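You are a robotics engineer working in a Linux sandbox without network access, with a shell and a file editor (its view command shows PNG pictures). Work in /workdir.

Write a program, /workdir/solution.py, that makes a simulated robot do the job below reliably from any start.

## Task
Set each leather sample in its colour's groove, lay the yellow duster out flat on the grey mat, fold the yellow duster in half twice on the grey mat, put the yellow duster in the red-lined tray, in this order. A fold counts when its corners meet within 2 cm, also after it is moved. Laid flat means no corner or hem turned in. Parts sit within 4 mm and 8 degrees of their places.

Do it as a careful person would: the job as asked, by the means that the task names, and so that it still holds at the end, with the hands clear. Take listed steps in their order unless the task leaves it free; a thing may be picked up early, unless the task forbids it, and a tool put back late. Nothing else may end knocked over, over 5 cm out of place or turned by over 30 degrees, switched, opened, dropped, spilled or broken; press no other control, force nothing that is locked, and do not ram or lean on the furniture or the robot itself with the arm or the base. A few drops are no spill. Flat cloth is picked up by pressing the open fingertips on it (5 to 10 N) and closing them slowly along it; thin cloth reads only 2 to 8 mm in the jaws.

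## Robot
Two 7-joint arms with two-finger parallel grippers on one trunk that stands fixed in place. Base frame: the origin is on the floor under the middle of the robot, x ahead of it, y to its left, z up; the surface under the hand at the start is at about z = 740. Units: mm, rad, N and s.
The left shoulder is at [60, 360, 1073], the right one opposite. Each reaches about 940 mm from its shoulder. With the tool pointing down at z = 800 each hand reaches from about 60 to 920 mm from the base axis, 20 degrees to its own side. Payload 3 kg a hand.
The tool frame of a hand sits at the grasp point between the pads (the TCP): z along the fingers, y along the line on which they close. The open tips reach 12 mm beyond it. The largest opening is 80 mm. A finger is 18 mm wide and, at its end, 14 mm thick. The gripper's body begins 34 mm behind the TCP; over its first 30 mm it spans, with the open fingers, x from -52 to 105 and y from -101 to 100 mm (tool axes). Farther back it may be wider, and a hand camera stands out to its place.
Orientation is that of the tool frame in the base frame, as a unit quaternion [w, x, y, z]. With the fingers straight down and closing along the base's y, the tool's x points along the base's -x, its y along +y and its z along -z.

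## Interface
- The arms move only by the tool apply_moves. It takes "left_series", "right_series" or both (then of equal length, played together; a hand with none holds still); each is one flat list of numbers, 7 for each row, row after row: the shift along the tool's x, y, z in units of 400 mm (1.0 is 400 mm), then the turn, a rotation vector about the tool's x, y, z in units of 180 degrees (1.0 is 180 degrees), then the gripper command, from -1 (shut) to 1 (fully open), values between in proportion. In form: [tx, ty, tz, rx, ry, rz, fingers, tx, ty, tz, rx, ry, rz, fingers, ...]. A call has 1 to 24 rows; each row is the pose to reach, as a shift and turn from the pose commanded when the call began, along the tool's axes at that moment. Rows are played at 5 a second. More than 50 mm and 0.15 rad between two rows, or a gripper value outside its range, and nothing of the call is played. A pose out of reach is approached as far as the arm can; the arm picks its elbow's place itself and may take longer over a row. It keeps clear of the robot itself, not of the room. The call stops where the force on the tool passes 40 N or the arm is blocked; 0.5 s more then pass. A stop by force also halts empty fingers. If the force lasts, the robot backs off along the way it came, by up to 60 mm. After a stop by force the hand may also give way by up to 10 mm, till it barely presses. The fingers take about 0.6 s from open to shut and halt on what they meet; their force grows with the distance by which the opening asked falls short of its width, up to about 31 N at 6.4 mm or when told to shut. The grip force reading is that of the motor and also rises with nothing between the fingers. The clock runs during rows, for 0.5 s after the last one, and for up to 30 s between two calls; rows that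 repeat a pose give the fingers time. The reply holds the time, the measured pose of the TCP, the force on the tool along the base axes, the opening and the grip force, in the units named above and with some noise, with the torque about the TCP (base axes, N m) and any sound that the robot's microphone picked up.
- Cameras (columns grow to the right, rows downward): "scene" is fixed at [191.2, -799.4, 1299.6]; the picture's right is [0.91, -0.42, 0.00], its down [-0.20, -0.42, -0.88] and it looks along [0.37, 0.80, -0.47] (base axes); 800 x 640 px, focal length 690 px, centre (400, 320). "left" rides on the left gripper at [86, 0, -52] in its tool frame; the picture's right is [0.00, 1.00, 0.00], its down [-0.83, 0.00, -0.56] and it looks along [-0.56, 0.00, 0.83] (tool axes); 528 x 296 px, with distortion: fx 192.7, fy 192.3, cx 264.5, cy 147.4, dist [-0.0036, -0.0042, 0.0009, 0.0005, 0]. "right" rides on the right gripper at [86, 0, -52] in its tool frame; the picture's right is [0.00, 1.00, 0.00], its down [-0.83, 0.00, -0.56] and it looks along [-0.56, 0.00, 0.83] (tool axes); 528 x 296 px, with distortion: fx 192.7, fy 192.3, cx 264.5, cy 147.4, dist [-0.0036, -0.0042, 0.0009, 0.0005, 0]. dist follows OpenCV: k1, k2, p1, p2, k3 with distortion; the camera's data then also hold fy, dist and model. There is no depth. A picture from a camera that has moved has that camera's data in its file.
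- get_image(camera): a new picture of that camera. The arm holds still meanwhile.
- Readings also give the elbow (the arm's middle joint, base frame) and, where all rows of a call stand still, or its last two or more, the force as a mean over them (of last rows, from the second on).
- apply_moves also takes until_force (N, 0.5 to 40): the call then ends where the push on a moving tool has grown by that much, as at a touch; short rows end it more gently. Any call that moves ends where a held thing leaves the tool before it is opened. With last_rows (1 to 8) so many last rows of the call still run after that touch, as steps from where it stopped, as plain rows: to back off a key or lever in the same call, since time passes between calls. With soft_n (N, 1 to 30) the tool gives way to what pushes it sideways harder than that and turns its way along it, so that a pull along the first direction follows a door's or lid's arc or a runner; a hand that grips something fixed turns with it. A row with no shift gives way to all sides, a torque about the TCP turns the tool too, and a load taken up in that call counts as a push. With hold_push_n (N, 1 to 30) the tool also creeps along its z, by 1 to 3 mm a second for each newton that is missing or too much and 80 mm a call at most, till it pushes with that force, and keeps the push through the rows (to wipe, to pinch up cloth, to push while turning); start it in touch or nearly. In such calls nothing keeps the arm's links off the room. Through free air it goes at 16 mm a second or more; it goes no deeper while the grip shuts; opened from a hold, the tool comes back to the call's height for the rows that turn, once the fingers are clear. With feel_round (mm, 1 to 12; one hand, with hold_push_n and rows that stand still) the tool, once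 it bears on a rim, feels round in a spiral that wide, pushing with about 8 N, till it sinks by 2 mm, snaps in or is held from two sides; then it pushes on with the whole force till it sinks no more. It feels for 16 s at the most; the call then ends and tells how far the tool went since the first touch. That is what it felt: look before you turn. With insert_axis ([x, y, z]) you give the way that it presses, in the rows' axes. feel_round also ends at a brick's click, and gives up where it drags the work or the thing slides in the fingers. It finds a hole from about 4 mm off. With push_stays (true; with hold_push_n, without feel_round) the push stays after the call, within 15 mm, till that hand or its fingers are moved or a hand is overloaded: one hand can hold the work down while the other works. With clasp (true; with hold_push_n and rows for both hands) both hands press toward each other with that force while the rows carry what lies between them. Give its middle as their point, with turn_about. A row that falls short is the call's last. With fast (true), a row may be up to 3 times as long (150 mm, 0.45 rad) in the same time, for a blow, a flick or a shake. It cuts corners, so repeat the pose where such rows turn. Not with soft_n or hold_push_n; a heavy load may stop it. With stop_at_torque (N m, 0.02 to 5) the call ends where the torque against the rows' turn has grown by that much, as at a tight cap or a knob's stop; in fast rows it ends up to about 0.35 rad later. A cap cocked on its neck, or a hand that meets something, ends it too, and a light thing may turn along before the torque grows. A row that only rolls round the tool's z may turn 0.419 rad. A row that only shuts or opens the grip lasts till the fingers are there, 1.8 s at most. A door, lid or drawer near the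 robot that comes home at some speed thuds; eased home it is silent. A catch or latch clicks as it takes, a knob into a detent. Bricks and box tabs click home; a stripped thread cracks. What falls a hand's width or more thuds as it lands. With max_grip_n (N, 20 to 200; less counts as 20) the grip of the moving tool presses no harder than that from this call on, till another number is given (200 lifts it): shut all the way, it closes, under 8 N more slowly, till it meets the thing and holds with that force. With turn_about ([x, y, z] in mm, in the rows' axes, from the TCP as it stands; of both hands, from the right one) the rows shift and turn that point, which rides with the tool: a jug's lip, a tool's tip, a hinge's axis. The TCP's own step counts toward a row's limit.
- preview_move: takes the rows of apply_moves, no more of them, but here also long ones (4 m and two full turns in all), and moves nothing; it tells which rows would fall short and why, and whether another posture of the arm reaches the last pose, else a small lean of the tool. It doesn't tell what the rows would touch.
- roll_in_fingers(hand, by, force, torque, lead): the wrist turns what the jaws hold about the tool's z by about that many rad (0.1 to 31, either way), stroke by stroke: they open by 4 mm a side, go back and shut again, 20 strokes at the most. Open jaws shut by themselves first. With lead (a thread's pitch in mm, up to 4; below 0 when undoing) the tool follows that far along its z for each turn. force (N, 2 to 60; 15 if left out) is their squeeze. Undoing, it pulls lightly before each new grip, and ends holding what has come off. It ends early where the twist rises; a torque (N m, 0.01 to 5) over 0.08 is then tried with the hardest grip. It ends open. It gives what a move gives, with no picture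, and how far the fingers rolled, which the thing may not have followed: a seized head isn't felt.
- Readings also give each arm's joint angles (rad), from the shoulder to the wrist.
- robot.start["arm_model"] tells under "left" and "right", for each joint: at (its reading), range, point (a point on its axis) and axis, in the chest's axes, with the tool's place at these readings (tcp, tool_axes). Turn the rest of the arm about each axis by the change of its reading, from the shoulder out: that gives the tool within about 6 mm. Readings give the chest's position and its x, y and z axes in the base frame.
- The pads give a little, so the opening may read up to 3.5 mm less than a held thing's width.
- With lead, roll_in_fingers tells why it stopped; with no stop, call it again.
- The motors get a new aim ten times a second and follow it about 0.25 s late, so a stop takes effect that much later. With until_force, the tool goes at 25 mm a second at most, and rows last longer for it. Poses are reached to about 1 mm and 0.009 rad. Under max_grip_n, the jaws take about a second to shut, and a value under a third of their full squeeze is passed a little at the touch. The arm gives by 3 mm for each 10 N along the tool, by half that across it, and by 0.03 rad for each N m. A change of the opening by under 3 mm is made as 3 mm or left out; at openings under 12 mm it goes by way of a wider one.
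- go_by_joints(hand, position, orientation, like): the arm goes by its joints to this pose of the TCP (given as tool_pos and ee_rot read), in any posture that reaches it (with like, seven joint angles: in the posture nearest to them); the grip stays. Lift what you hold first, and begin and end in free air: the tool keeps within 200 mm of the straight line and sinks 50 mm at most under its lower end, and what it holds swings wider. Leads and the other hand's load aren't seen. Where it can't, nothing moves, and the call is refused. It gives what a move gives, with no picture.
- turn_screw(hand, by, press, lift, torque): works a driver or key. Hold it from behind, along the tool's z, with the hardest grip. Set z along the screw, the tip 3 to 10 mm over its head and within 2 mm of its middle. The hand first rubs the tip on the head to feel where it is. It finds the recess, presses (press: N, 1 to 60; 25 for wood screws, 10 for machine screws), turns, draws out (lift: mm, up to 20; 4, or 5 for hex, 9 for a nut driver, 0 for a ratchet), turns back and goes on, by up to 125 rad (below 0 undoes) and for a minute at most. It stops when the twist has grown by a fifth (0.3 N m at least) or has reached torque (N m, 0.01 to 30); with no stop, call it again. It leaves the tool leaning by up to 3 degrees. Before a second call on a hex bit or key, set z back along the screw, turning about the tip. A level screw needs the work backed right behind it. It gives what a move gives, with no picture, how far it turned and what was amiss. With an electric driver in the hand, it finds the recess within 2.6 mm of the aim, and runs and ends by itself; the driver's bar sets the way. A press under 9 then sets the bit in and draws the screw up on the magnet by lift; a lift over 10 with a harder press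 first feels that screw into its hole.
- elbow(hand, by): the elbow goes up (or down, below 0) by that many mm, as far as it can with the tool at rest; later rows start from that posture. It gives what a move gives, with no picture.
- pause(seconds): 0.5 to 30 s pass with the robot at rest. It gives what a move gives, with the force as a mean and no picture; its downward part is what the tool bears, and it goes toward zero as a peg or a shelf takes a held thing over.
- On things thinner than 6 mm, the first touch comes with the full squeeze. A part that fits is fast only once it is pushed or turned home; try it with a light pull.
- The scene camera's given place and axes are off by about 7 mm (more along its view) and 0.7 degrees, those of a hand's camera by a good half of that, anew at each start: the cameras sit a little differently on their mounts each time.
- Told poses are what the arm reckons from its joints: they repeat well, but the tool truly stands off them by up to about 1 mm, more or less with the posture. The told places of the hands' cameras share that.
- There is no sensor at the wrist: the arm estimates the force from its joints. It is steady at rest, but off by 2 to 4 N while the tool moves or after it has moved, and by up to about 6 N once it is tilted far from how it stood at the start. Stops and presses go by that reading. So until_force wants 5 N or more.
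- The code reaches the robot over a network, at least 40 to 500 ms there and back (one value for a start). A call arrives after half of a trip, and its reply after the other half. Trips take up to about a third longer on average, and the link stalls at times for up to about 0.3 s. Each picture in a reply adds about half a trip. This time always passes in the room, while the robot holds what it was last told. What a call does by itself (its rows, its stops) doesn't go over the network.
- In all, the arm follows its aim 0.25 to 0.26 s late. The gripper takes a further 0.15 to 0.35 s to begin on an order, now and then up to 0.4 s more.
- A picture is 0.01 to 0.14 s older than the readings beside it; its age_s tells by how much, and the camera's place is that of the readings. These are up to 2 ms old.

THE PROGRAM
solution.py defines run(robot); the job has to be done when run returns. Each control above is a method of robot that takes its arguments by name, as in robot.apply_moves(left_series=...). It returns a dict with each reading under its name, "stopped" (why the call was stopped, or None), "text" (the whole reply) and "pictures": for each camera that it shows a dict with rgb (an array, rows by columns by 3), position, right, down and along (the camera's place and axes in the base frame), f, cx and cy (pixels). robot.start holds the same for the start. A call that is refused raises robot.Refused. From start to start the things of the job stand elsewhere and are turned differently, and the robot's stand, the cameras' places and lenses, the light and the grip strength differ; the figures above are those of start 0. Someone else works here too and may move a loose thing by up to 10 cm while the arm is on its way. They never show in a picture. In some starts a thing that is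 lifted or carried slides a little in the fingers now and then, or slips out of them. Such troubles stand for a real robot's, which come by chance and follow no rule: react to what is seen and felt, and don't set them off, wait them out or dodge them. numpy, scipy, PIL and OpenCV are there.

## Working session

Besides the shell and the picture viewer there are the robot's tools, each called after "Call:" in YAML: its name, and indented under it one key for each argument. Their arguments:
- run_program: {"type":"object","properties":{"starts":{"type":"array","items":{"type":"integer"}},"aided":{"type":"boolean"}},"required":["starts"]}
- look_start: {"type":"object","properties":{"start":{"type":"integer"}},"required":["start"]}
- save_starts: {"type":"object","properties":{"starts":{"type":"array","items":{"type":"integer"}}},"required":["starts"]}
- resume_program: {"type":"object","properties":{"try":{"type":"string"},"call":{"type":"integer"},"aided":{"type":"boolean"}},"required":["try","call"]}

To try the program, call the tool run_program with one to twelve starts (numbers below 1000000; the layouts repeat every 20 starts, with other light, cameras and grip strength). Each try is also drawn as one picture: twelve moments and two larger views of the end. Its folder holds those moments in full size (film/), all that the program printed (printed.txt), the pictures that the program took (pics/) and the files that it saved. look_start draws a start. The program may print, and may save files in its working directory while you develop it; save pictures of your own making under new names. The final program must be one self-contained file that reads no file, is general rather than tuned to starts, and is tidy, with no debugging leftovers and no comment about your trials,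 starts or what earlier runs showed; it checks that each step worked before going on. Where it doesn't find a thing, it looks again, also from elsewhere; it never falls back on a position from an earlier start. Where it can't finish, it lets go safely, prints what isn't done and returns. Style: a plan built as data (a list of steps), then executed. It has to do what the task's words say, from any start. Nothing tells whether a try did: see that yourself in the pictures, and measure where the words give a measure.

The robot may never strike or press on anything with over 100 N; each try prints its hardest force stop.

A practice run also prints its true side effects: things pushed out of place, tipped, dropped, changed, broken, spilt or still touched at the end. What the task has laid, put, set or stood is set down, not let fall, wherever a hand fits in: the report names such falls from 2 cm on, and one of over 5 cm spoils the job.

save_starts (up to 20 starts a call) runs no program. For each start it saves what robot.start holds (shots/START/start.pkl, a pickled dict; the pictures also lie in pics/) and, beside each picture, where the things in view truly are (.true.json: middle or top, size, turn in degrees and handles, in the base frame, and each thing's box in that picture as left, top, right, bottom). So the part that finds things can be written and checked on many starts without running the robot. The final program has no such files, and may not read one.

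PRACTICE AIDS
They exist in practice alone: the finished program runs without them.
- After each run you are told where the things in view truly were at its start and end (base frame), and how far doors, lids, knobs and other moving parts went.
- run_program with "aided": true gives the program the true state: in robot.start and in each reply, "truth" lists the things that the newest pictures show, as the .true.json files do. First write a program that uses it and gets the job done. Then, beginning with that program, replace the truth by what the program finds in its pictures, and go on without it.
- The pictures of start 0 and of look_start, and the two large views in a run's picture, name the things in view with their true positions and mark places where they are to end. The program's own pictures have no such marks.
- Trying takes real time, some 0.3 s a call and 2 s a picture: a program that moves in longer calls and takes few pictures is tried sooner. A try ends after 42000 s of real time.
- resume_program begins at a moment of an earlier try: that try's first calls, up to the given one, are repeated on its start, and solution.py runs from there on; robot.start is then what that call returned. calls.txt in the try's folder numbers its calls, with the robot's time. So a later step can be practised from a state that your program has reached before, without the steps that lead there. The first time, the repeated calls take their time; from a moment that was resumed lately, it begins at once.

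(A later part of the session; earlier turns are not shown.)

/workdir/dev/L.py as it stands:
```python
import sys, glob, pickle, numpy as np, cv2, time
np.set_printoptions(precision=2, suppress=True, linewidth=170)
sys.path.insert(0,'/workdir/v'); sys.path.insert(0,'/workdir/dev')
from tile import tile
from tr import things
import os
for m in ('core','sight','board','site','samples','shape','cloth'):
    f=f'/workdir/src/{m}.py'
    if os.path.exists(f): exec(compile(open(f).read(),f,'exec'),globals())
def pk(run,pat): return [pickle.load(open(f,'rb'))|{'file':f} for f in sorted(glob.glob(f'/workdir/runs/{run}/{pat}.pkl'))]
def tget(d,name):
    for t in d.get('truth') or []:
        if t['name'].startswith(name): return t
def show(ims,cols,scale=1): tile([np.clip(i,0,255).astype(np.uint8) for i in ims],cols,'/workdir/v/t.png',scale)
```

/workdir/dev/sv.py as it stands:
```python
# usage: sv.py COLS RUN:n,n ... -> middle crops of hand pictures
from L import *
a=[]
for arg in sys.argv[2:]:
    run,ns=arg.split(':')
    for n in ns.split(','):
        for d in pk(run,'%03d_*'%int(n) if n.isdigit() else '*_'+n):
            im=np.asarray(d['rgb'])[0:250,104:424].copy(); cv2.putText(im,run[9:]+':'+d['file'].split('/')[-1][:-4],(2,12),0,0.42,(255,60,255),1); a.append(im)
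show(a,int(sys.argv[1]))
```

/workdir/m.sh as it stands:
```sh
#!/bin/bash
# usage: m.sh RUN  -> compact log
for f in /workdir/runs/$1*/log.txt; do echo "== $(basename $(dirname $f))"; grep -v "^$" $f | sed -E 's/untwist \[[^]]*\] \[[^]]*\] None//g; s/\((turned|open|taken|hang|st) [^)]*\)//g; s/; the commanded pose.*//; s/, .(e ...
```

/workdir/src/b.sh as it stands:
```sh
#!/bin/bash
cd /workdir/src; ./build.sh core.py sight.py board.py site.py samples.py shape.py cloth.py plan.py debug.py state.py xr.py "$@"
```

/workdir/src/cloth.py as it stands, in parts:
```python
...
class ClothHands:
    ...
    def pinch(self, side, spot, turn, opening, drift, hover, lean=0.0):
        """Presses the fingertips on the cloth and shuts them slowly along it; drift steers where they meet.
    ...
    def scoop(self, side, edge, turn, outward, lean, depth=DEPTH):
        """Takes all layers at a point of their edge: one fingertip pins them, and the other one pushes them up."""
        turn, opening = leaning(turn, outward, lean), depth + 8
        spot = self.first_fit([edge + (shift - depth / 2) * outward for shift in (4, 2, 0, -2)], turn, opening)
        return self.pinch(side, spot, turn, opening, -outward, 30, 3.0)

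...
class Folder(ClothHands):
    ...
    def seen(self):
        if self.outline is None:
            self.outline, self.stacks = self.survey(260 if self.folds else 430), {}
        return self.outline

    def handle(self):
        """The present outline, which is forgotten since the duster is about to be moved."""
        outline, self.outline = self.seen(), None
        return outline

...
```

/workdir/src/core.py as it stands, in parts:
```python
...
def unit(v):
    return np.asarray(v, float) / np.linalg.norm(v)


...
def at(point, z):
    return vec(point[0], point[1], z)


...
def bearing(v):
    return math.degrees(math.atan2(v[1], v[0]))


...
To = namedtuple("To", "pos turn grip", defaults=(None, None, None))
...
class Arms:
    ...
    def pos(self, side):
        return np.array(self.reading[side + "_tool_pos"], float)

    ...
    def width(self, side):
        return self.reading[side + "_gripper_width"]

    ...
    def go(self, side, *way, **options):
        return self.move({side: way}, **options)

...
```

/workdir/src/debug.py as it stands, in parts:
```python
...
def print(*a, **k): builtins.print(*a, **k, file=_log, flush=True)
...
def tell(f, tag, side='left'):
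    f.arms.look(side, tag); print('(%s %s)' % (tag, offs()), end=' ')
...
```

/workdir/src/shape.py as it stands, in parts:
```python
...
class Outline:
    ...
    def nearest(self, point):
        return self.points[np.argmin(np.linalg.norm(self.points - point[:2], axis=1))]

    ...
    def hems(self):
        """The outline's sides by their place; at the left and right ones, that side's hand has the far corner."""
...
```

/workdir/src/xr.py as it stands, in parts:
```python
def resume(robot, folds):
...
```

```bash
cd /workdir; ./m.sh 112
```

```text
== 112_start41
get_bearings: left [] 754.6 right [] 754.9 check [] stray 0.07
spread:  tip #2:39 w1.9 hang 322 [17 0.26] A 90 [106. 69.] 1 333 #0:1 w2.2 span 301>303 [18 0.36] D 93 [162. 194.] 4 255 #3:3 w1.9 span 230>249 [19 0.80] 
spread:  w1.9 w1.9 span 256>263 [20 0.96 297x296 k10 d6] [21 0.96 301x297 k13 d8] [22 0.97 296x299 k4 d4] 
fold_first: w1.9 w2.2 (laid T2 -3,-10,0 T1 -1,-7,5) [24 0.49 150x303 r0 d5 T2 -3,-10,0 T1 -1,-6,5] s0,0 s0,0 
fold_second: w2.5 w1.6 (scooped T2 8,0,14 T1 -1,-6,5) [29 0.26 154x153 r0 d4 T2 5,-1,0 T1 8,-11,-12 B1 6,0,-12 max 18] [30 0.26 154x153 r0 d6 T2 5,-4,-1 T1 9,-11,-10 B1 7,0,-10 max 17] s0,7 
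put_away: [34 0.26 154x153 r0 d4 T2 5,-4,-1 T1 9,-11,-10 B1 7,0,-10 max 17] w7.8 (down T2 11,-13,0 T1 13,-20,-10 B1 11,-13,-10 max 26) [36 0.26 160x154 r48 d6 T2 12,-14,0 T1 14,-20,-10 B1 12,-13,-10 max 26] s0,19 knock l 25 [38 0.26 161x153 r0 d11 T2 19,-8,2 T1 13,-8,-14 B1 13,-8,-16 max 22] s0,14 knock l 2 [40 0.26 160x153 r0 d10 T2 19,-7,1 T1 11,-7,-14 B1 12,-7,-15 max 20] s0,12 knock l 1 [42 0.25 160x153 r0 d10 T2 19,-7,1 T1 12,-7,-14 B1 13,-7,-15 max 21] s0,14 
spread:  tip #2:5 w0.0 w0.0 w1.6 hang 350 [45 0.37] A 58 [ 64. 200.] 5 343 #0:15 w2.2 span 311>315 [46 0.46] D 93 [237. 253.] 4 265 #3:3 w1.6 span 239>257 [47 0.89] 
spread:  w2.5 w2.2 span 254>263 [48 0.95 294x298 k14 d9] [49 0.96 297x297 k12 d12] [50 0.97 297x298 k3 d6] 
fold_first: w2.2 w2.2 (laid T2 -2,-8,0 T1 -1,-7,3) [52 0.49 150x303 r0 d4 T2 -2,-8,0 T1 0,-7,3] s0,0 s0,6 
fold_second: w3.1 w1.6 (scooped T2 7,-1,19 T1 -1,-6,3) [57 0.25 156x154 r9 d8 T2 2,-6,-13 T1 6,0,-16 B1 6,6,-17 max 19] [58 0.25 155x155 r14 d8 T2 1,-6,-13 T1 5,-1,-16 B1 6,6,-17 max 19] s0,0 
put_away: [62 0.25 155x155 r9 d8 T2 1,-6,-13 T1 5,-1,-16 B1 6,6,-17 max 19] w2.5 (down T2 7,-21,-9 T1 6,-18,-13 B1 6,-15,-14 max 24) [64 0.25 156x153 r126 d7 T2 8,-20,-10 T1 7,-18,-15 B1 6,-14,-15 max 24] s0,19 knock l 38 [66 0.25 158x151 r0 d6 T2 18,-4,-13 T1 8,-4,-16 B1 7,-4,-17 max 23] s0,0 DONE 972.2
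spread:  tip #2:4 w2.5 hang 200 [70 0.27] A 89 [ 93. 123.] 7 234 #1:129 !the hand does not reach the spot
spread:  tip #1:131 w1.9 hang 288 [74 0.32] A 106 [52. 87.] 2 290 #2:3 w1.6 span 261>261 [75 0.48] D 94 [237. 275.] 4 258 #3:6 w1.6 span 228>240 [76 0.82] 
spread:  w2.2 w1.6 span 250>263 [77 0.94 291x298 k6 d9] [78 0.95 296x297 k5 d10] [79 0.96 297x299 k6 d8] 
fold_first: w1.9 w2.2 (laid T2 -3,-13,3 T1 0,-7,-1) [81 0.49 150x300 r0 d5 T2 -3,-13,3 T1 0,-7,-1] s0,0 s0,8 
fold_second: w4.0 w1.6 (scooped T2 -4,-1,4 T1 1,-7,-1) [86 0.25 153x153 r0 d3 T2 -3,-2,2 T1 4,-8,-9 B1 0,2,-8 max 14] [87 0.25 151x154 r0 d3 T2 -3,-2,2 T1 4,-9,-10 B1 0,2,-9 max 16] s0,9 
put_away: [91 0.25 151x153 r0 d3 T2 -3,-2,2 T1 4,-9,-10 B1 0,2,-9 max 16] STOP 1401.9 [go:313, pinch:1547, scoop:1555, put_away:2021] stopped in row 9 (left hand): the held thing left the tool
w2.8 (down T2 -1,-16,7 T1 4,-28,-6 B1 3,-24,-7 max 29) [93 0.26 155x161 r476 d4 T2 1,-16,6 T1 6,-27,-7 B1 5,-23,-8 max 29] s0,32 knock l 38 [95 0.25 169x148 r144 d10 T2 19,7,15 T1 20,-12,-6 B1 22,-12,-7 max 29] s0,26 knock l 21 [97 0.24 166x148 r155 d6 T2 18,15,8 T1 22,-13,-3 B1 24,-7,-15 max 32] s21,25 knock l 11 [99 0.23 165x147 r61 d7 T2 18,14,5 T1 19,-9,-12 B1 21,-3,-21 max 31] s25,16 
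spread: 2848
== 112_start46
get_bearings: left [] 754.4 right [] 754.4 check [] stray 0.05
make_room: check [] stray 0.06
slid [ -1.09 -16.67 -1.11] 1.4857004415380288
spread:  tip #2:94 w3.6 hang 200 [18 0.21] A 86 [71. 41.] 3 200 #0:1 !no corner has come free
spread:  tip #2:11 w2.6 hang 200 [22 0.25] A 88 [64. 47.] 2 261 #0:3 w2.3 span 232>228 [23 0.35] D 92 [236. 118.] 5 257 #1:3 w2.3 span 231>254 [24 0.79] 
spread:  w2.0 w2.3 span 256>265 [25 0.93 293x296 k7 d9] [26 0.95 298x294 k9 d5] [27 0.96 297x296 k4 d3] 
fold_first: w2.0 w2.3 (laid T2 17,-4,-1 T1 -1,0,0) [29 0.48 150x299 r10 d8 T2 17,-4,-1 T1 -1,0,0] s0,0 s17,0 
spread:  w2.0 w2.3 span 249>264 [32 0.84] 
spread:  w2.0 w1.7 span 261>265 [33 0.95 295x296 k6 d4] [34 0.96 298x296 k6 d6] [35 0.97 298x296 k3 d3] 
fold_first: w2.0 w2.0 (laid T2 -3,-4,0 T1 -1,-6,0) [37 0.48 151x300 r0 d6 T2 -3,-4,0 T1 -1,-6,0] s0,0 s0,0 
fold_second: w4.0 w2.3 (scooped T2 0,5,5 T1 -1,-5,0) [42 0.25 153x154 r49 d3 T2 -7,-5,-4 T1 0,-12,-14 B1 -2,-2,-14 max 18] [43 0.25 154x154 r44 d4 T2 -5,-5,-2 T1 1,-12,-12 B1 -1,-2,-12 max 17] s0,11 
put_away: [47 0.25 153x154 r55 d3 T2 -5,-5,-2 T1 1,-12,-12 B1 -1,-2,-12 max 17] w2.0 (down T2 25,-34,19 T1 27,-37,19 B1 24,-31,6 max 50) [49 0.28 169x172 r464 d26 T2 25,-34,19 T1 27,-37,19 B1 24,-31,6 max 50] s0,37 knock l 17 [51 0.27 172x157 r477 d20 T2 25,-8,24 T1 27,-17,22 B1 24,-16,4 max 39] s0,0 
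spread:  tip #2:3 w2.0 hang 336 [54 0.25] A 71 [69. 33.] 9 336 #0:8 w0.0 w3.3 span 303>304 [55 0.38] D 87 [244. 192.] 3 243 #1:2 w3.6 span 225>264 [56 0.73] 
spread:  w2.3 w10.6 span 245>262 [57 0.94 295x293 k7 d8] [58 0.95 296x293 k4 d6] [59 0.95 296x295 k1 d6] 
fold_first: w2.3 w2.0 (laid T2 -5,-9,0 T1 3,-4,2) [61 0.48 150x299 r0 d5 T2 -5,-9,0 T1 1,-3,0] s32,0 
spread:  w2.0 w2.0 span 252>264 [63 0.82] 
spread:  w2.3 w2.3 span 260>264 [64 0.95 293x296 k2 d6] [65 0.94 290x299 k5 d5] [66 0.98 296x299 k1 d4] 
fold_first: w2.3 w2.3 (laid T2 -3,-7,1 T1 6,-1,7) [68 0.49 149x300 r0 d4 T2 -3,-7,1 T1 0,0,1] s31,0 
spread:  w2.3 w2.0 span 254>262 [70 0.83] 
spread:  w2.6 w2.3 span 262>263 [71 0.94 290x298 k3 d4] [72 0.95 292x297 k3 d3] [73 0.98 298x297 k1 d4] 
fold_first: w2.0 w2.3 (laid T2 -30,-5,0 T1 -23,-1,5) [75 0.45 148x301 r596 d6 T2 -30,-5,0 T1 -24,0,0] 
spread: 2544
== 112_start48
get_bearings: left [] 754.8 right [] 754.3 check [] stray 0.01
make_room: check [] stray 0.01
slid [ -2.57 -34.75 -4.3 ] 4.845008926089491
spread:  tip #2:45 w3.1 hang 304 [20 0.28] A 87 [70. 83.] 4 312 #0:1 w2.3 span 278>279 [21 0.45] D 90 [231. 181.] 5 266 #1:2 w2.0 span 237>255 [22 0.83] 
spread:  w2.2 w2.0 span 246>263 [23 0.96 294x298 k2 d7] [24 0.96 293x297 k1 d6] [25 0.98 298x298 k2 d4] 
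fold_first: w2.0 w2.3 (laid T2 -1,-5,3 T1 0,-5,1) [27 0.49 149x301 r0 d5 T2 -1,-5,3 T1 0,-5,1] s0,0 s0,0 
fold_second: w11.2 (again T2 -9,1,0 T1 -1,-3,0) w9.7 (again T2 -14,1,2 T1 -1,-3,0) w2.4 w1.4 (scooped T2 -2,0,0 T1 -1,-3,0) [34 0.25 156x153 r127 d6 T2 -11,6,-4 T1 -6,9,-12 B1 -8,18,-12 max 23] [35 0.25 156x154 r111 d6 T2 -10,6,-3 T1 -5,10,-11 B1 -7,18,-11 max 22] s11,0 
put_away: [39 0.25 156x153 r123 d6 T2 -10,6,-3 T1 -5,10,-11 B1 -7,18,-11 max 22] w10.4 (down T2 3,-9,4 T1 4,-15,-7 B1 2,-8,-7 max 17) [41 0.25 153x154 r0 d4 T2 3,-9,4 T1 4,-15,-7 B1 2,-8,-7 max 17] s0,15 knock l 22 [43 0.25 156x151 r0 d4 T2 4,-3,-1 T1 4,-3,-15 B1 2,0,-16 max 16] s0,0 DONE 518.2
spread:  tip #2:3 w0.0 w2.2 hang 200 SHORT
STOP 561.4 [go:313, travel:865, look_down:1466, glance:1489] an arm cant follow the way
 [47 0.31] A 88 [106. 126.] 4 240 #0:140 !the hand does not reach the spot
spread:  tip #3:139 w1.9 hang 200 [51 0.24] A 57 [33. 46.] 10 279 #2:9 w2.3 span 256>255 [52 0.48] D 104 [ 89. 260.] 5 261 #1:6 w0.0 w1.6 span 222>264 [53 0.84] 
spread:  w1.9 w1.6 span 257>263 [54 0.96 294x298 k9 d6] [55 0.96 298x298 k8 d10] [56 0.97 298x299 k5 d6] 
fold_first: w1.9 w2.3 (laid T2 -3,-4,7 T1 0,-3,12) [58 0.49 149x302 r0 d3 T2 -3,-4,7 T1 0,-3,12] s0,0 s0,5 
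fold_second: w3.9 w0.0 (again T2 -2,0,5 T1 0,-3,12) w0.0 (again T2 -2,0,5 T1 1,-2,12) w0.0 (again T2 -2,0,5 T1 1,-2,12) !the fingers did not catch the layers
 [64 0.48 149x302 r0 d13 T2 -6,-6,2 T1 1,-2,12] s0,0 s0,31 
spread:  w2.3 w2.0 span 245>255 [67 0.81] 
spread:  w2.0 w2.2 span 263>263 [68 0.95 292x301 k10 d7] [69 0.97 298x298 k6 d9] [70 0.98 299x299 k3 d5] 
fold_first: w2.4 w2.0 (laid T2 -2,-7,4 T1 3,-1,11) [72 0.49 149x301 r0 d4 T2 -2,-7,4 T1 3,-1,11] s0,0 s0,0 
fold_second: w3.7 w0.0 (again T2 -1,1,4 T1 2,0,11) w0.0 (again T2 -1,1,5 T1 3,1,11) w0.0 (again T2 -1,1,5 T1 3,1,11) !the fingers did not catch the layers
[78 0.47 149x298 r42 d12 T2 -3,5,9 T1 3,1,11] s0,0 s0,27 
spread:  w2.1 w2.3 span 243>254 [81 0.83] 
spread:  w2.3 w2.4 span 262>263 [82 0.98 299x298 k7 d8] [83 0.98 300x301 k9 d9] [84 0.99 300x301 k4 d4] 
fold_first: w1.9 w2.3 (laid T2 -2,-4,6 T1 0,-2,10) [86 0.50 150x302 r0 d3 T2 -2,-4,6 T1 0,-2,10] s0,0 s0,0 
fold_second: w4.0 w0.0 (again T2 -3,1,2 T1 -2,2,10) w0.0 (again T2 -3,1,2 T1 -2,2,10) w0.0 (again T2 -3,0,2 T1 -2,2,10) !the fingers did not catch the layers
 [92 0.47 151x301 r0 d21 T2 -4,6,4 T1 -2,2,10] 
spread: 3042
== 112_start52
get_bearings: left [] 754.6 right [] 754.0 check [] stray 0.05
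make_room: check [] stray 0.13
slid [ -1.78 -34.18 -3.58] 2.194059483385132
spread:  tip #2:51 w3.4 hang 272 [20 0.28] A 41 [17. 35.] 18 317 #0:18 w1.6 span 292>294 [21 0.43] D 139 [59. 23.] 1 249 #1:20 w2.2 span 186>225 [22 0.72] 
spread:  tip #3:2 w1.9 hang 352 [24 0.46] A 92 [136. 142.] 3 337 #1:2 w2.5 span 303>314 [25 0.41] D 98 [248. 240.] 0 253 #0:5 w1.9 span 228>261 [26 0.83] 
spread:  w2.2 w2.2 span 245>264 [27 0.97 298x299 k-1 d11] [28 0.98 299x300 k-2 d12] [29 0.98 299x299 k2 d3] 
fold_first: w1.9 w1.9 (laid T2 -16,16,4 T1 -2,-1,0) [31 0.49 151x301 r0 d4 T2 -16,16,4 T1 -2,-1,0] s0,0 s0,0 
fold_second: w3.7 w1.9 (scooped T2 -5,6,4 T1 -3,2,-1) [36 0.25 155x156 r0 d5 T2 -5,-20,-9 T1 -5,-16,-15 B1 -1,-16,-16 max 23] [37 0.25 155x155 r0 d4 T2 -7,-25,-5 T1 -7,-20,-11 B1 -3,-20,-12 max 26] s16,11 
spread:  tip #0:1 w1.9 hang 350 [40 0.40] A 74 [ 47. 217.] 6 330 #1:6 w1.9 span 295>312 [41 0.40] D 112 [ 28. 154.] 6 269 #2:16 STOP 596.2 [go:313, pinch:1547, catch:1588, open_up:1763] stopped in row 8 (left hand): the force on the tool passed its limit at 50 N 
FORCE [(left, array([470.3, 132.8, 757. ]), array([470.4, 132.5, 757.3]), array([-57., -7., 0.]), 10.8, [0.3, 0.1, 0.4], [0.675, 0.473, -0.073, 2.468, 0.656, 0.122, -1.042])] stop)
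spread:  tip #1:11 w2.5 hang 312 [44 0.31] A 94 [23. 45.] 9 289 #3:16 w2.2 span 254>274 [45 0.40] D 97 [223. 195.] 6 235 #2:5 w2.2 span 208>262 [46 0.82] 
spread:  STOP 734.8 [go:313, pinch:1547, catch:1588, take_corner:1606] stopped in row 2 (left hand): the force on the tool passed its limit at 48 N 
FORCE [(left, array([380.7, 230.5, 756. ]), array([382.3, 230.9, 755.7]), array([-89., 0., 0.]), 2.5, [-0.8, 2.9, 7.2], [0.326, 0.325, -0.021, 2.815, -0.321, -0.002, -0.932])] stop)
 [47 0.81] 
spread:  w2.5 w2.2 span 248>263 [48 0.96 294x297 k2 d7] [49 0.96 296x298 k4 d7] [50 0.98 299x298 k5 d4] 
fold_first: w2.2 w1.9 (laid T2 -1,-4,0 T1 1,9,9) [52 0.49 149x300 r0 d3 T2 -1,-3,0 T1 1,10,10] s0,0 s0,0 
fold_second: w3.4 w2.2 (scooped T2 7,0,16 T1 2,10,10) [57 0.26 156x155 r0 d7 T2 3,-7,-9 T1 5,-4,-12 B1 7,-7,-16 max 19] [58 0.26 156x157 r0 d8 T2 3,-6,-7 T1 6,-2,-10 B1 8,-5,-14 max 17] s0,0 
put_away: [62 0.26 155x156 r0 d8 T2 3,-6,-7 T1 6,-2,-10 B1 8,-5,-14 max 17] w10.8 (down T2 6,-13,-3 T1 11,-13,-3 B1 12,-20,-14 max 27) [64 0.26 158x153 r0 d5 T2 6,-12,-3 T1 11,-12,-3 B1 12,-19,-14 max 26] s0,14 knock l 22 [66 0.26 160x152 r0 d7 T2 6,-7,-3 T1 11,-7,-3 B1 10,-7,-16 max 20] s0,0 
spread:  tip #1:7 w1.9 hang 340 [69 0.36] A 58 [ 10. 181.] 10 307 #3:19 w2.5 span 274>301 [70 0.44] D 134 [243. 23.] 1 212 #2:25 w1.9 span 178>241 [71 0.72] 
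spread:  w1.9 STOP 1156.4 [go:313, pinch:1547, catch:1588, take_corner:1606] stopped in row 9 (right hand): the held thing left the tool
w2.2 span 251>262 [72 0.80] 
spread:  w2.5 w2.2 span 253>262 [73 0.93 291x296 k-2 d7] [74 0.95 296x297 k-1 d5] [75 0.98 298x299 k5 d5] 
fold_first: w1.9 w2.5 (laid T2 5,-4,8 T1 4,10,16) [77 0.47 149x301 r339 d5 T2 -4,-10,7 T1 4,8,16] 
spread:  w2.2 w1.9 span 252>263 [78 0.80] 
spread:  w1.9 w2.2 span 258>263 [79 0.95 292x299 k-3 d4] [80 0.96 295x302 k-3 d4] [81 0.99 299x301 k2 d3] 
fold_first: w2.2 w1.9 (laid T2 -1,0,6 T1 5,10,18) [83 0.49 151x298 r0 d5 T2 -1,0,6 T1 5,10,18] s0,0 s0,0 
fold_second: w2.5 w1.9 (scooped T2 -3,-13,3 T1 4,13,19) [88 0.26 154x161 r1267 d4 T2 -93,-143,-4 T1 -4,7,10] [89 0.26 153x160 r754 d4 T2 -93,-95,8 T1 -89,-96,8 B1 -85,-104,-2 max 134] [90 0.26 154x160 r732 d4 T2 -93,-94,8 T1 -89,-96,9 B1 -85,-104,-2 max 134] 
spread: 3191
```

```bash
cd /workdir/dev; python3 sv.py 5 112_start41:31,35,37,39,38,59,63,65,67,66 112_start46:44,48,49,50,62 112_start48:36,40,42,44,61
```

```text
(no output)
```

View /workdir/v/t.png

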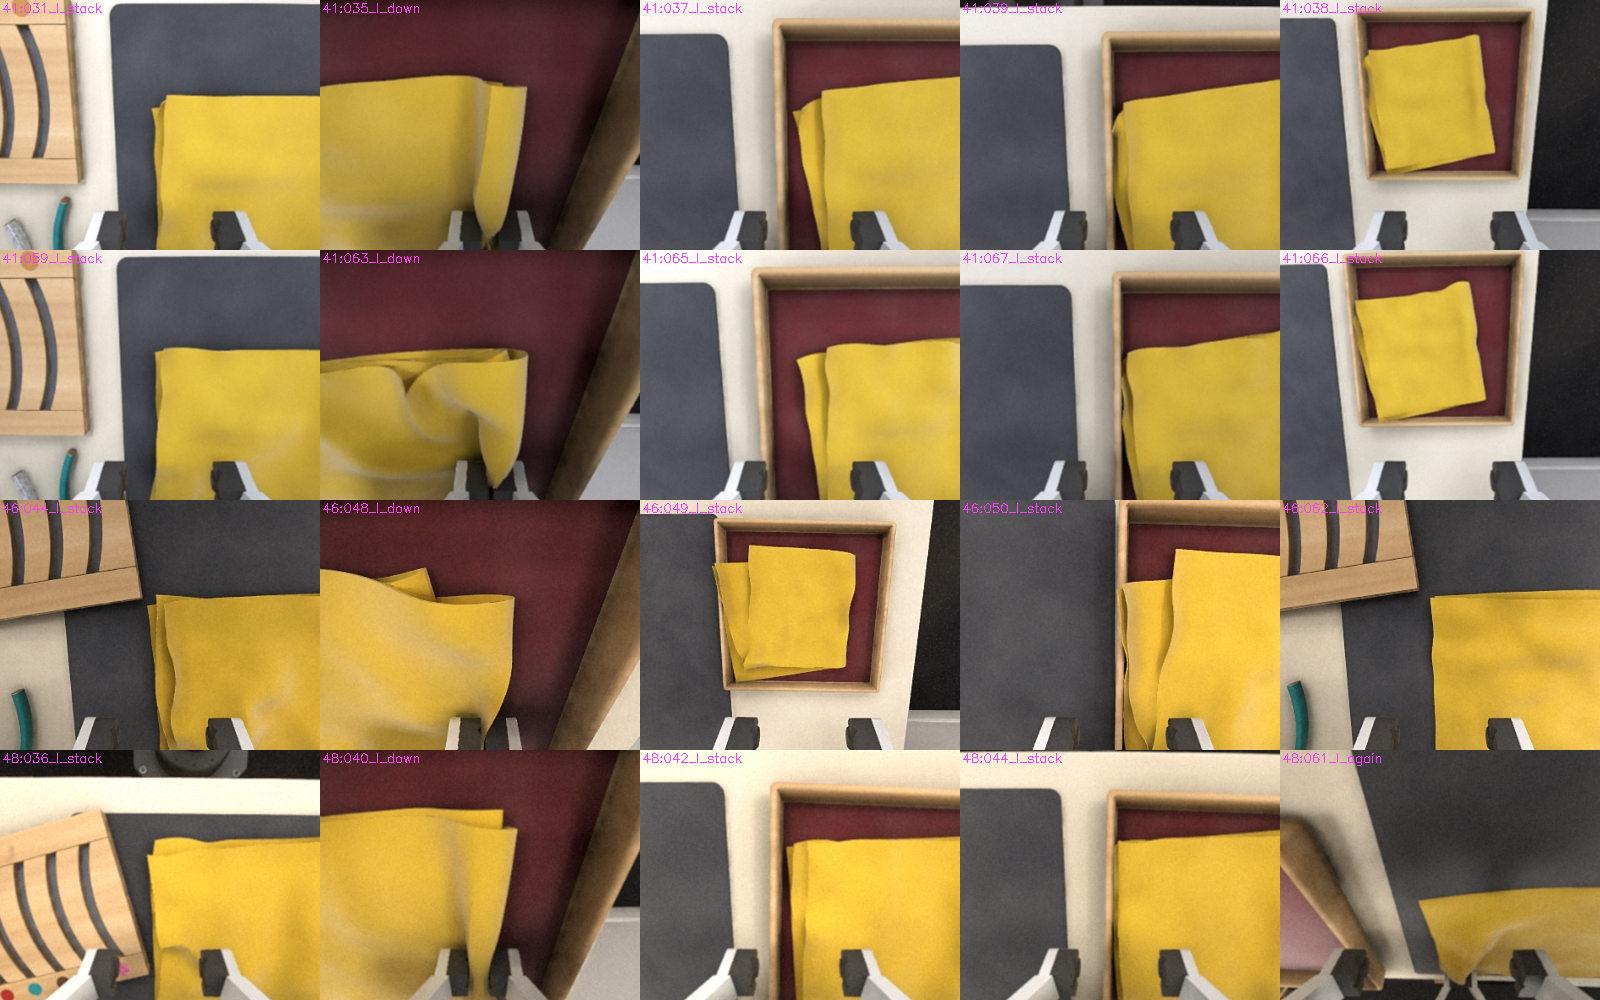

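```bash
cd /workdir/src; for f in cloth_v1 cloth_v2 cloth_v4 cloth_v5; do grep -A1 "def put_away\|def take_packet" $f.bak | grep '"""'; done; cat x24.py; cat ../dev/cal.py; grep -n "pause" ../runs/112_start41/calls.txt ../runs/112_start46/calls.txt ../runs/112_start48/calls.txt ../runs/112_start52/calls.txt| cut -c1-120
```

```text
        """Takes the folded duster by both ends of its last crease. Returns the crease's frame and the hands' span."""
        """Lifts the folded duster off the mat and lays it in the tray; leaning wrists keep the arms off the trunk."""
        """Takes the folded duster by both ends of its last crease. Returns the crease's frame and the hands' span."""
        """Lifts the folded duster off the mat and lays it in the tray; leaning wrists keep the arms off the trunk."""
        """Lifts the folded duster by its far side, where all layers are creases, and lays it in the tray."""
        """Lifts the folded duster by its second crease, which encloses all layers, and lays it in the tray."""
def run(robot):
  try:
    site, fo, a = resume(robot, 1)
    fo.fold_second()
    for depth, lean, ramp, rise in ((14, 3, 2, 20), (20, 3, 0, 20), (12, 2, 0, 20), (26, 1.5, 0, 20), (16, 5, 3, 20)):
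        outline = fo.handle(); crease = outline.hems()['left']; out = crease.outward; w0 = depth + 6
        turn = (bearing(crease.along), 0, 0)
        print('\n', (depth, lean, ramp), end=' ')
        fo.pinch('left', outline.nearest(crease.middle) + (3 - depth / 2) * out, leaning(turn, out, lean), w0, -out, 30, ramp)
        tell(fo, 'taken'); p = a.pos('left')
        with suppress(Slip): a.go('left', To(p + at(25 * out, 45), turn), To(p + at(40 * out, 0)), step=10)
        p = a.pos('left'); print('w%.1f' % a.width('left'), end=' ')
        a.go('left', *[To(p + at(w / 2 * out, z), grip=w) for w, z in ((14, 2), (28, 2), (28, 3), (28, 40))], step=10)
        fo.spot = fo.spot + 35 * out
    fo.seen()
  except Exception as e: print(traceback.format_exc()[-300:])
# usage: cal.py RUN... -> src/state.py with the calibration and truth of these runs, keyed by the poses at their pictures
from L import *
import re
out=[]
for run in sys.argv[1:]:
    ds=pk(run,'*'); o={}; tr={}
    for d in ds:
        o[d['side']]=(d['mount'].tolist(),d['gain'].tolist())
        for t in d.get('truth') or []:
            if t['name'][:4] in ('grey','groo','red-','samp'): tr[t['name']]=t
    txt=open(f'/workdir/runs/{run}/log.txt').read()
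    o['contact']={s:float(re.search(s+r' \[[^\]]*\] (7\d\d\.\d)',txt).group(1)) for s in SIDES}
    o['truth']=tr; o['f']=list(map(float,pickle.load(open(f'/workdir/runs/{run}/scene.pos','rb')))); print(run,o['f']); o['order']=[(d['reading']['time_s'],[int(np.argmax(np.array(t['own_corners'])[:,:2]@q)) for q in ((1,1),(-1,1),(-1,-1),(1,-1))]) for d in ds for t in [tget(d,'yellow')] if t and t['lies_open']>0.9]; out.append(o)
open('/workdir/src/state.py','w').write('CALS = %r\n'%out)
../runs/112_start41/calls.txt:187:187 417.5 s pause
../runs/112_start41/calls.txt:405:405 897.2 s pause
../runs/112_start41/calls.txt:613:613 1371.7 s pause
../runs/112_start46/calls.txt:296:296 688.5 s pause
../runs/112_start48/calls.txt:217:217 449.6 s pause
../runs/112_start52/calls.txt:237:237 514.5 s pause
../runs/112_start52/calls.txt:433:433 967.0 s pause
../runs/112_start52/calls.txt:735:735 1613.8 s pause
```

```bash
cd /workdir/dev; python3 cal.py 112_start41 112_start46 112_start48 112_start52; cd ../src; cat > x25.py <<'E'
def run(robot):
  try:
    site, fo, a = resume(robot, 2)
    for inset, opening in TRIALS:
        outline = fo.handle(); crease = outline.hems()['left']; out = crease.outward
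        turn = (bearing(-out), 0, 0)
        print('\n', (inset, opening), end=' ')
        ok = fo.pinch('left', outline.nearest(crease.middle) - inset * out, turn, opening, 0 * out, 30)
        tell(fo, 'got'); p = a.pos('left')
        with suppress(Slip): a.go('left', To(p + at(10 * out, 60), turn), To(p + at(35 * out, 0)), step=10)
        p = a.pos('left'); print('w%.1f' % a.width('left'), end=' ')
        a.go('left', *[To(p + (0, 0, z), grip=w) for w, z in ((14, -2), (28, -3), (50, -3), (70, -3), (70, 40))], step=10)
        fo.spot = fo.spot + 35 * out
    fo.seen()
  except Exception as e: print(traceback.format_exc()[-300:])
TRIALS = ((4, 44), (4, 32), (10, 44), (0, 44))
E
./b.sh x25.py
```

```text
112_start41 [366.4, -882.4, 1173.1]
112_start46 [89.4, -964.5, 1191.1]
112_start48 [277.1, -925.2, 1149.6]
112_start52 [86.2, 954.7, 1071.8]
built
```

Call:
resume_program:
  try: "112_start41"
  call: 188
  aided: true

```text
start 41: the program ran to its end; ended at 538 s after 56 calls; force stops 0; side effects: none; picture: runs/113_start41/film.png
truly, at the start (base frame, mm): grooved sample board middle [433.0, -259.0, 746.0], turned -90.0 degrees; tan leather sample middle [560.0, -304.0, 745.0], turned -87.0 degrees; black leather sample middle [591.0, -261.0, 745.0], turned -99.0 degrees; red leather sample middle [718.0, -211.0, 745.0], turned 113.0 degrees; teal leather sample middle [556.0, -182.0, 745.0], turned 87.0 degrees; brown studded leather sample middle [698.0, -369.0, 745.0], turned 178.0 degrees; silver glitter leather sample middle [576.0, -218.0, 745.0], turned -87.0 degrees; pink glitter leather sample middle [730.0, -284.0, 745.0], turned 75.0 degrees; yellow duster middle [765.0, 397.0, 757.0], its own corners [[869.0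, 419.0, 741.0], [850.0, 343.0, 752.0], [676.0, 407.0, 741.0], [736.0, 492.0, 742.0]], 26% lying open; grey mat top [567.0, 60.0, 742.0], turned 90.0 degrees; cloth tray top [470.0, 390.0, 744.0], turned -90.0 degrees; red-lined tray middle [470.0, 390.0, 752.0], turned -90.0 degrees; folded teal t-shirt middle [523.0, -502.0, 771.0], turned -89.0 degrees; sample leaflet middle [911.0, -151.0, 873.0], turned -91.0 degrees; folded teal t-shirt middle [526.0, -498.0, 750.0], turned -91.0 degrees; blue-lined tray middle [732.0, -505.0, 750.0], turned -90.0 degrees
truly, at the end (base frame, mm): grooved sample board middle [433.0, -259.0, 746.0], turned -90.0 degrees; tan leather sample middle [560.0, -304.0, 745.0], turned -87.0 degrees; black leather sample middle [591.0, -261.0, 745.0], turned -99.0 degrees; red leather sample middle [718.0, -211.0, 745.0], turned 113.0 degrees; teal leather sample middle [556.0, -182.0, 745.0], turned 87.0 degrees; brown studded leather sample middle [698.0, -369.0, 745.0], turned 178.0 degrees; silver glitter leather sample middle [576.0, -218.0, 745.0], turned -87.0 degrees; pink glitter leather sample middle [730.0, -284.0, 745.0], turned 75.0 degrees; yellow duster middle [493.0, 114.0, 749.0], its own corners [[452.0, 16.0, 743.0], [444.0, 48.0, 743.0], [414.0, 80.0, 743.0], [451.0, 23.0, 751.0]], 26% lying open; grey mat top [567.0, 60.0, 742.0], turned 90.0 degrees; cloth tray top [470.0, 390.0, 744.0], turned -90.0 degrees; folded teal t-shirt middle [523.0, -502.0, 771.0], turned -89.0 degrees; folded teal t-shirt middle [526.0, -498.0, 750.0], turned -91.0 degrees; red-lined tray middle [470.0, 390.0, 752.0], turned -90.0 degrees; pink tin middle [507.0, -705.0, 755.0], turned -90.0 degrees; blue-lined tray middle [732.0,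 -505.0, 750.0], turned -90.0 degrees
```

```bash
cd /workdir; ./m.sh 113
```

```text
== 113_start41
[2 0.26 154x154 r0 d5 T2 5,-4,-1 T1 9,-11,-10 B1 7,0,-10 max 17] 
 (4, 44) w1.6 (got T2 12,-25,-1 T1 13,-33,-10 B1 11,-22,-10 max 37) w1.6 [4 0.25 160x154 r217 d15 T2 19,-30,4 T1 21,-37,-5 B1 18,-26,-5 max 43] 
 (4, 32) w1.6 (got T2 19,-30,3 T1 21,-38,-6 B1 20,-24,-6 max 44) w1.6 [6 0.25 161x157 r313 d18 T2 26,-41,6 T1 27,-48,-3 B1 24,-32,-3 max 55] 
 (10, 44) w2.2 (got T2 33,-59,9 T1 34,-66,0 B1 30,-50,0 max 74) w2.2 [8 0.25 161x157 r468 d20 T2 35,-56,7 T1 36,-62,-2 B1 31,-41,-2 max 72] 
 (0, 44) w1.9 (got T2 37,-50,7 T1 37,-56,-2 B1 31,-30,-2 max 67) w1.9 [10 0.25 159x160 r348 d23 T2 37,-57,8 T1 38,-64,0 B1 30,-32,0 max 74] 
```

```bash
cd /workdir/dev; python3 sv.py 5 113_start41:2,3,4,5,6
```

```text
(no output)
```

View /workdir/v/t.png

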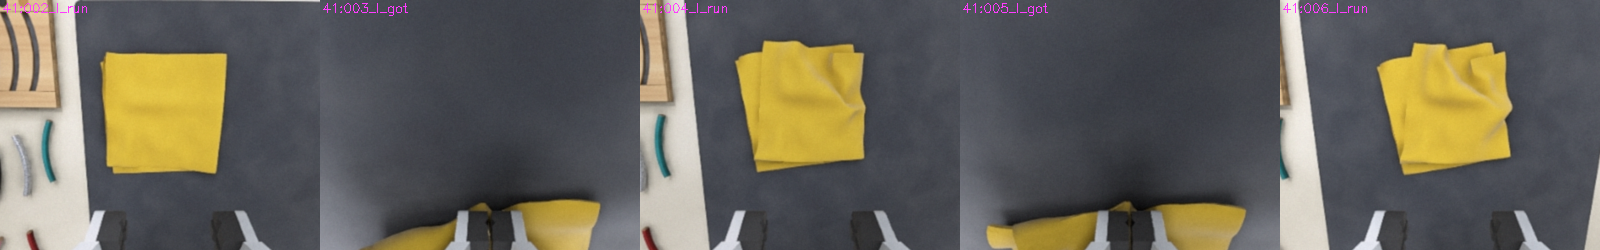

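```bash
cd /workdir/src; cat > x25.py <<'E'
def run(robot):
  try:
    site, fo, a = resume(robot, 2)
    for kind, depth, lean, ramp in TRIALS:
        outline = fo.handle(); crease = outline.hems()['left']; out = crease.outward; edge = outline.nearest(crease.middle)
        tip = outline.nearest(crease.ends['left'].tip)
        if kind == 'diag': out = unit(out + crease.along); edge = tip
        if kind == 'x': edge = outline.nearest(tip - 13 * out); out = crease.along
        if kind == 'y': edge = outline.nearest(tip - 14 * crease.along)
        turn = (bearing(out) - 90, 0, 0)
        print('\n', (kind, depth, lean, ramp), end=' ')
        fo.scoop('left', edge, turn, out, lean, depth)
        tell(fo, 'got'); p = a.pos('left')
        if kind != 'mid': out = unit(tip - outline.middle)
        with suppress(Slip): a.go('left', To(p + at(30 * out, 50), turn), To(p + at(40 * out, 0)), step=10)
        p = a.pos('left'); print('w%.1f' % a.width('left'), end=' ')
        a.go('left', *[To(p + at(w / 2 * out, z), grip=w) for w, z in ((14, 0), (28, 0), (50, 0), (50, 40))], step=10)
        fo.spot = fo.spot + 35 * out
    fo.seen()
  except Exception as e: print(traceback.format_exc()[-300:])
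TRIALS = (('mid', 68, 2.5, 0), ('diag', 42, 3, 3), ('x', 36, 3, 3), ('y', 36, 3, 3))
E
./b.sh x25.py
```

```text
built
```

Call:
resume_program:
  try: "112_start41"
  call: 188
  aided: true

```text
start 41: the program ran to its end; ended at 530 s after 58 calls; force stops 0; side effects: none; picture: runs/114_start41/film.png
truly, at the start (base frame, mm): grooved sample board middle [433.0, -259.0, 746.0], turned -90.0 degrees; tan leather sample middle [560.0, -304.0, 745.0], turned -87.0 degrees; black leather sample middle [591.0, -261.0, 745.0], turned -99.0 degrees; red leather sample middle [718.0, -211.0, 745.0], turned 113.0 degrees; teal leather sample middle [556.0, -182.0, 745.0], turned 87.0 degrees; brown studded leather sample middle [698.0, -369.0, 745.0], turned 178.0 degrees; silver glitter leather sample middle [576.0, -218.0, 745.0], turned -87.0 degrees; pink glitter leather sample middle [730.0, -284.0, 745.0], turned 75.0 degrees; yellow duster middle [765.0, 397.0, 757.0], its own corners [[869.0, 419.0, 741.0], [850.0, 343.0, 752.0], [676.0, 407.0, 741.0], [736.0, 492.0, 742.0]], 26% lying open; grey mat top [567.0, 60.0, 742.0], turned 90.0 degrees; cloth tray top [470.0, 390.0, 744.0], turned -90.0 degrees; red-lined tray middle [470.0, 390.0, 752.0], turned -90.0 degrees; folded teal t-shirt middle [523.0, -502.0, 771.0], turned -89.0 degrees; sample leaflet middle [911.0, -151.0, 873.0], turned -91.0 degrees; folded teal t-shirt middle [526.0, -498.0, 750.0], turned -91.0 degrees; blue-lined tray middle [732.0, -505.0, 750.0], turned -90.0 degrees
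truly, at the end (base frame, mm): grooved sample board middle [433.0, -259.0, 746.0], turned -90.0 degrees; tan leather sample middle [560.0, -304.0, 745.0], turned -87.0 degrees; black leather sample middle [591.0, -261.0, 745.0], turned -99.0 degrees; red leather sample middle [718.0, -211.0, 745.0], turned 113.0 degrees; teal leather sample middle [556.0, -182.0, 745.0], turned 87.0 degrees; brown studded leather sample middle [698.0, -369.0, 745.0], turned 178.0 degrees; silver glitter leather sample middle [576.0, -218.0, 745.0], turned -87.0 degrees; pink glitter leather sample middle [730.0, -284.0, 745.0], turned 75.0 degrees; yellow duster middle [589.0, 103.0, 746.0], its own corners [[526.0, 23.0, 743.0], [527.0, 28.0, 743.0], [534.0, 34.0, 754.0], [534.0, 28.0, 752.0]], 25% lying open; grey mat top [567.0, 60.0, 742.0], turned 90.0 degrees; cloth tray top [470.0, 390.0, 744.0], turned -90.0 degrees; folded teal t-shirt middle [523.0, -502.0, 771.0], turned -89.0 degrees; folded teal t-shirt middle [526.0, -498.0, 750.0], turned -91.0 degrees; sample leaflet middle [911.0, -151.0, 873.0], turned -91.0 degrees; red-lined tray middle [470.0, 390.0, 752.0], turned -90.0 degrees; pink tin middle [507.0, -705.0, 755.0], turned -90.0 degrees
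```

```bash
cd /workdir; ./m.sh 114; cd dev; python3 sv.py 4 114_start41:3,4,5,6,7,8,9,10
```

```text
== 114_start41
[2 0.26 154x154 r0 d5 T2 5,-4,-1 T1 9,-11,-10 B1 7,0,-10 max 17] 
 (mid, 68, 2.5, 0) w3.7 (got T2 6,-14,-2 T1 9,-21,-11 B1 8,-9,-11 max 25) w3.7 [4 0.23 160x148 r0 d15 T2 11,-9,0 T1 11,-16,-10 B1 11,-11,-10 max 22] 
 (diag, 42, 3, 3) w3.7 (got T2 9,-12,-1 T1 10,-17,-11 B1 10,-10,-11 max 23) w3.7 [6 0.24 155x151 r0 d5 T2 7,-12,-2 T1 7,-18,-12 B1 8,-11,-12 max 23] 
 (x, 36, 3, 3) w2.2 (got T2 3,-9,-3 T1 -1,-16,-12 B1 -1,-9,-12 max 20) w2.2 [8 0.24 147x151 r0 d9 T2 3,-4,-3 T1 -3,-10,-12 B1 -3,-3,-12 max 16] 
 (y, 36, 3, 3) w3.1 (got T2 4,-5,-3 T1 -1,-11,-12 B1 -2,-4,-12 max 16) w2.8 [10 0.24 148x152 r31 d4 T2 0,-6,-2 T1 -8,-11,-11 B1 -7,-6,-11 max 17] 
```

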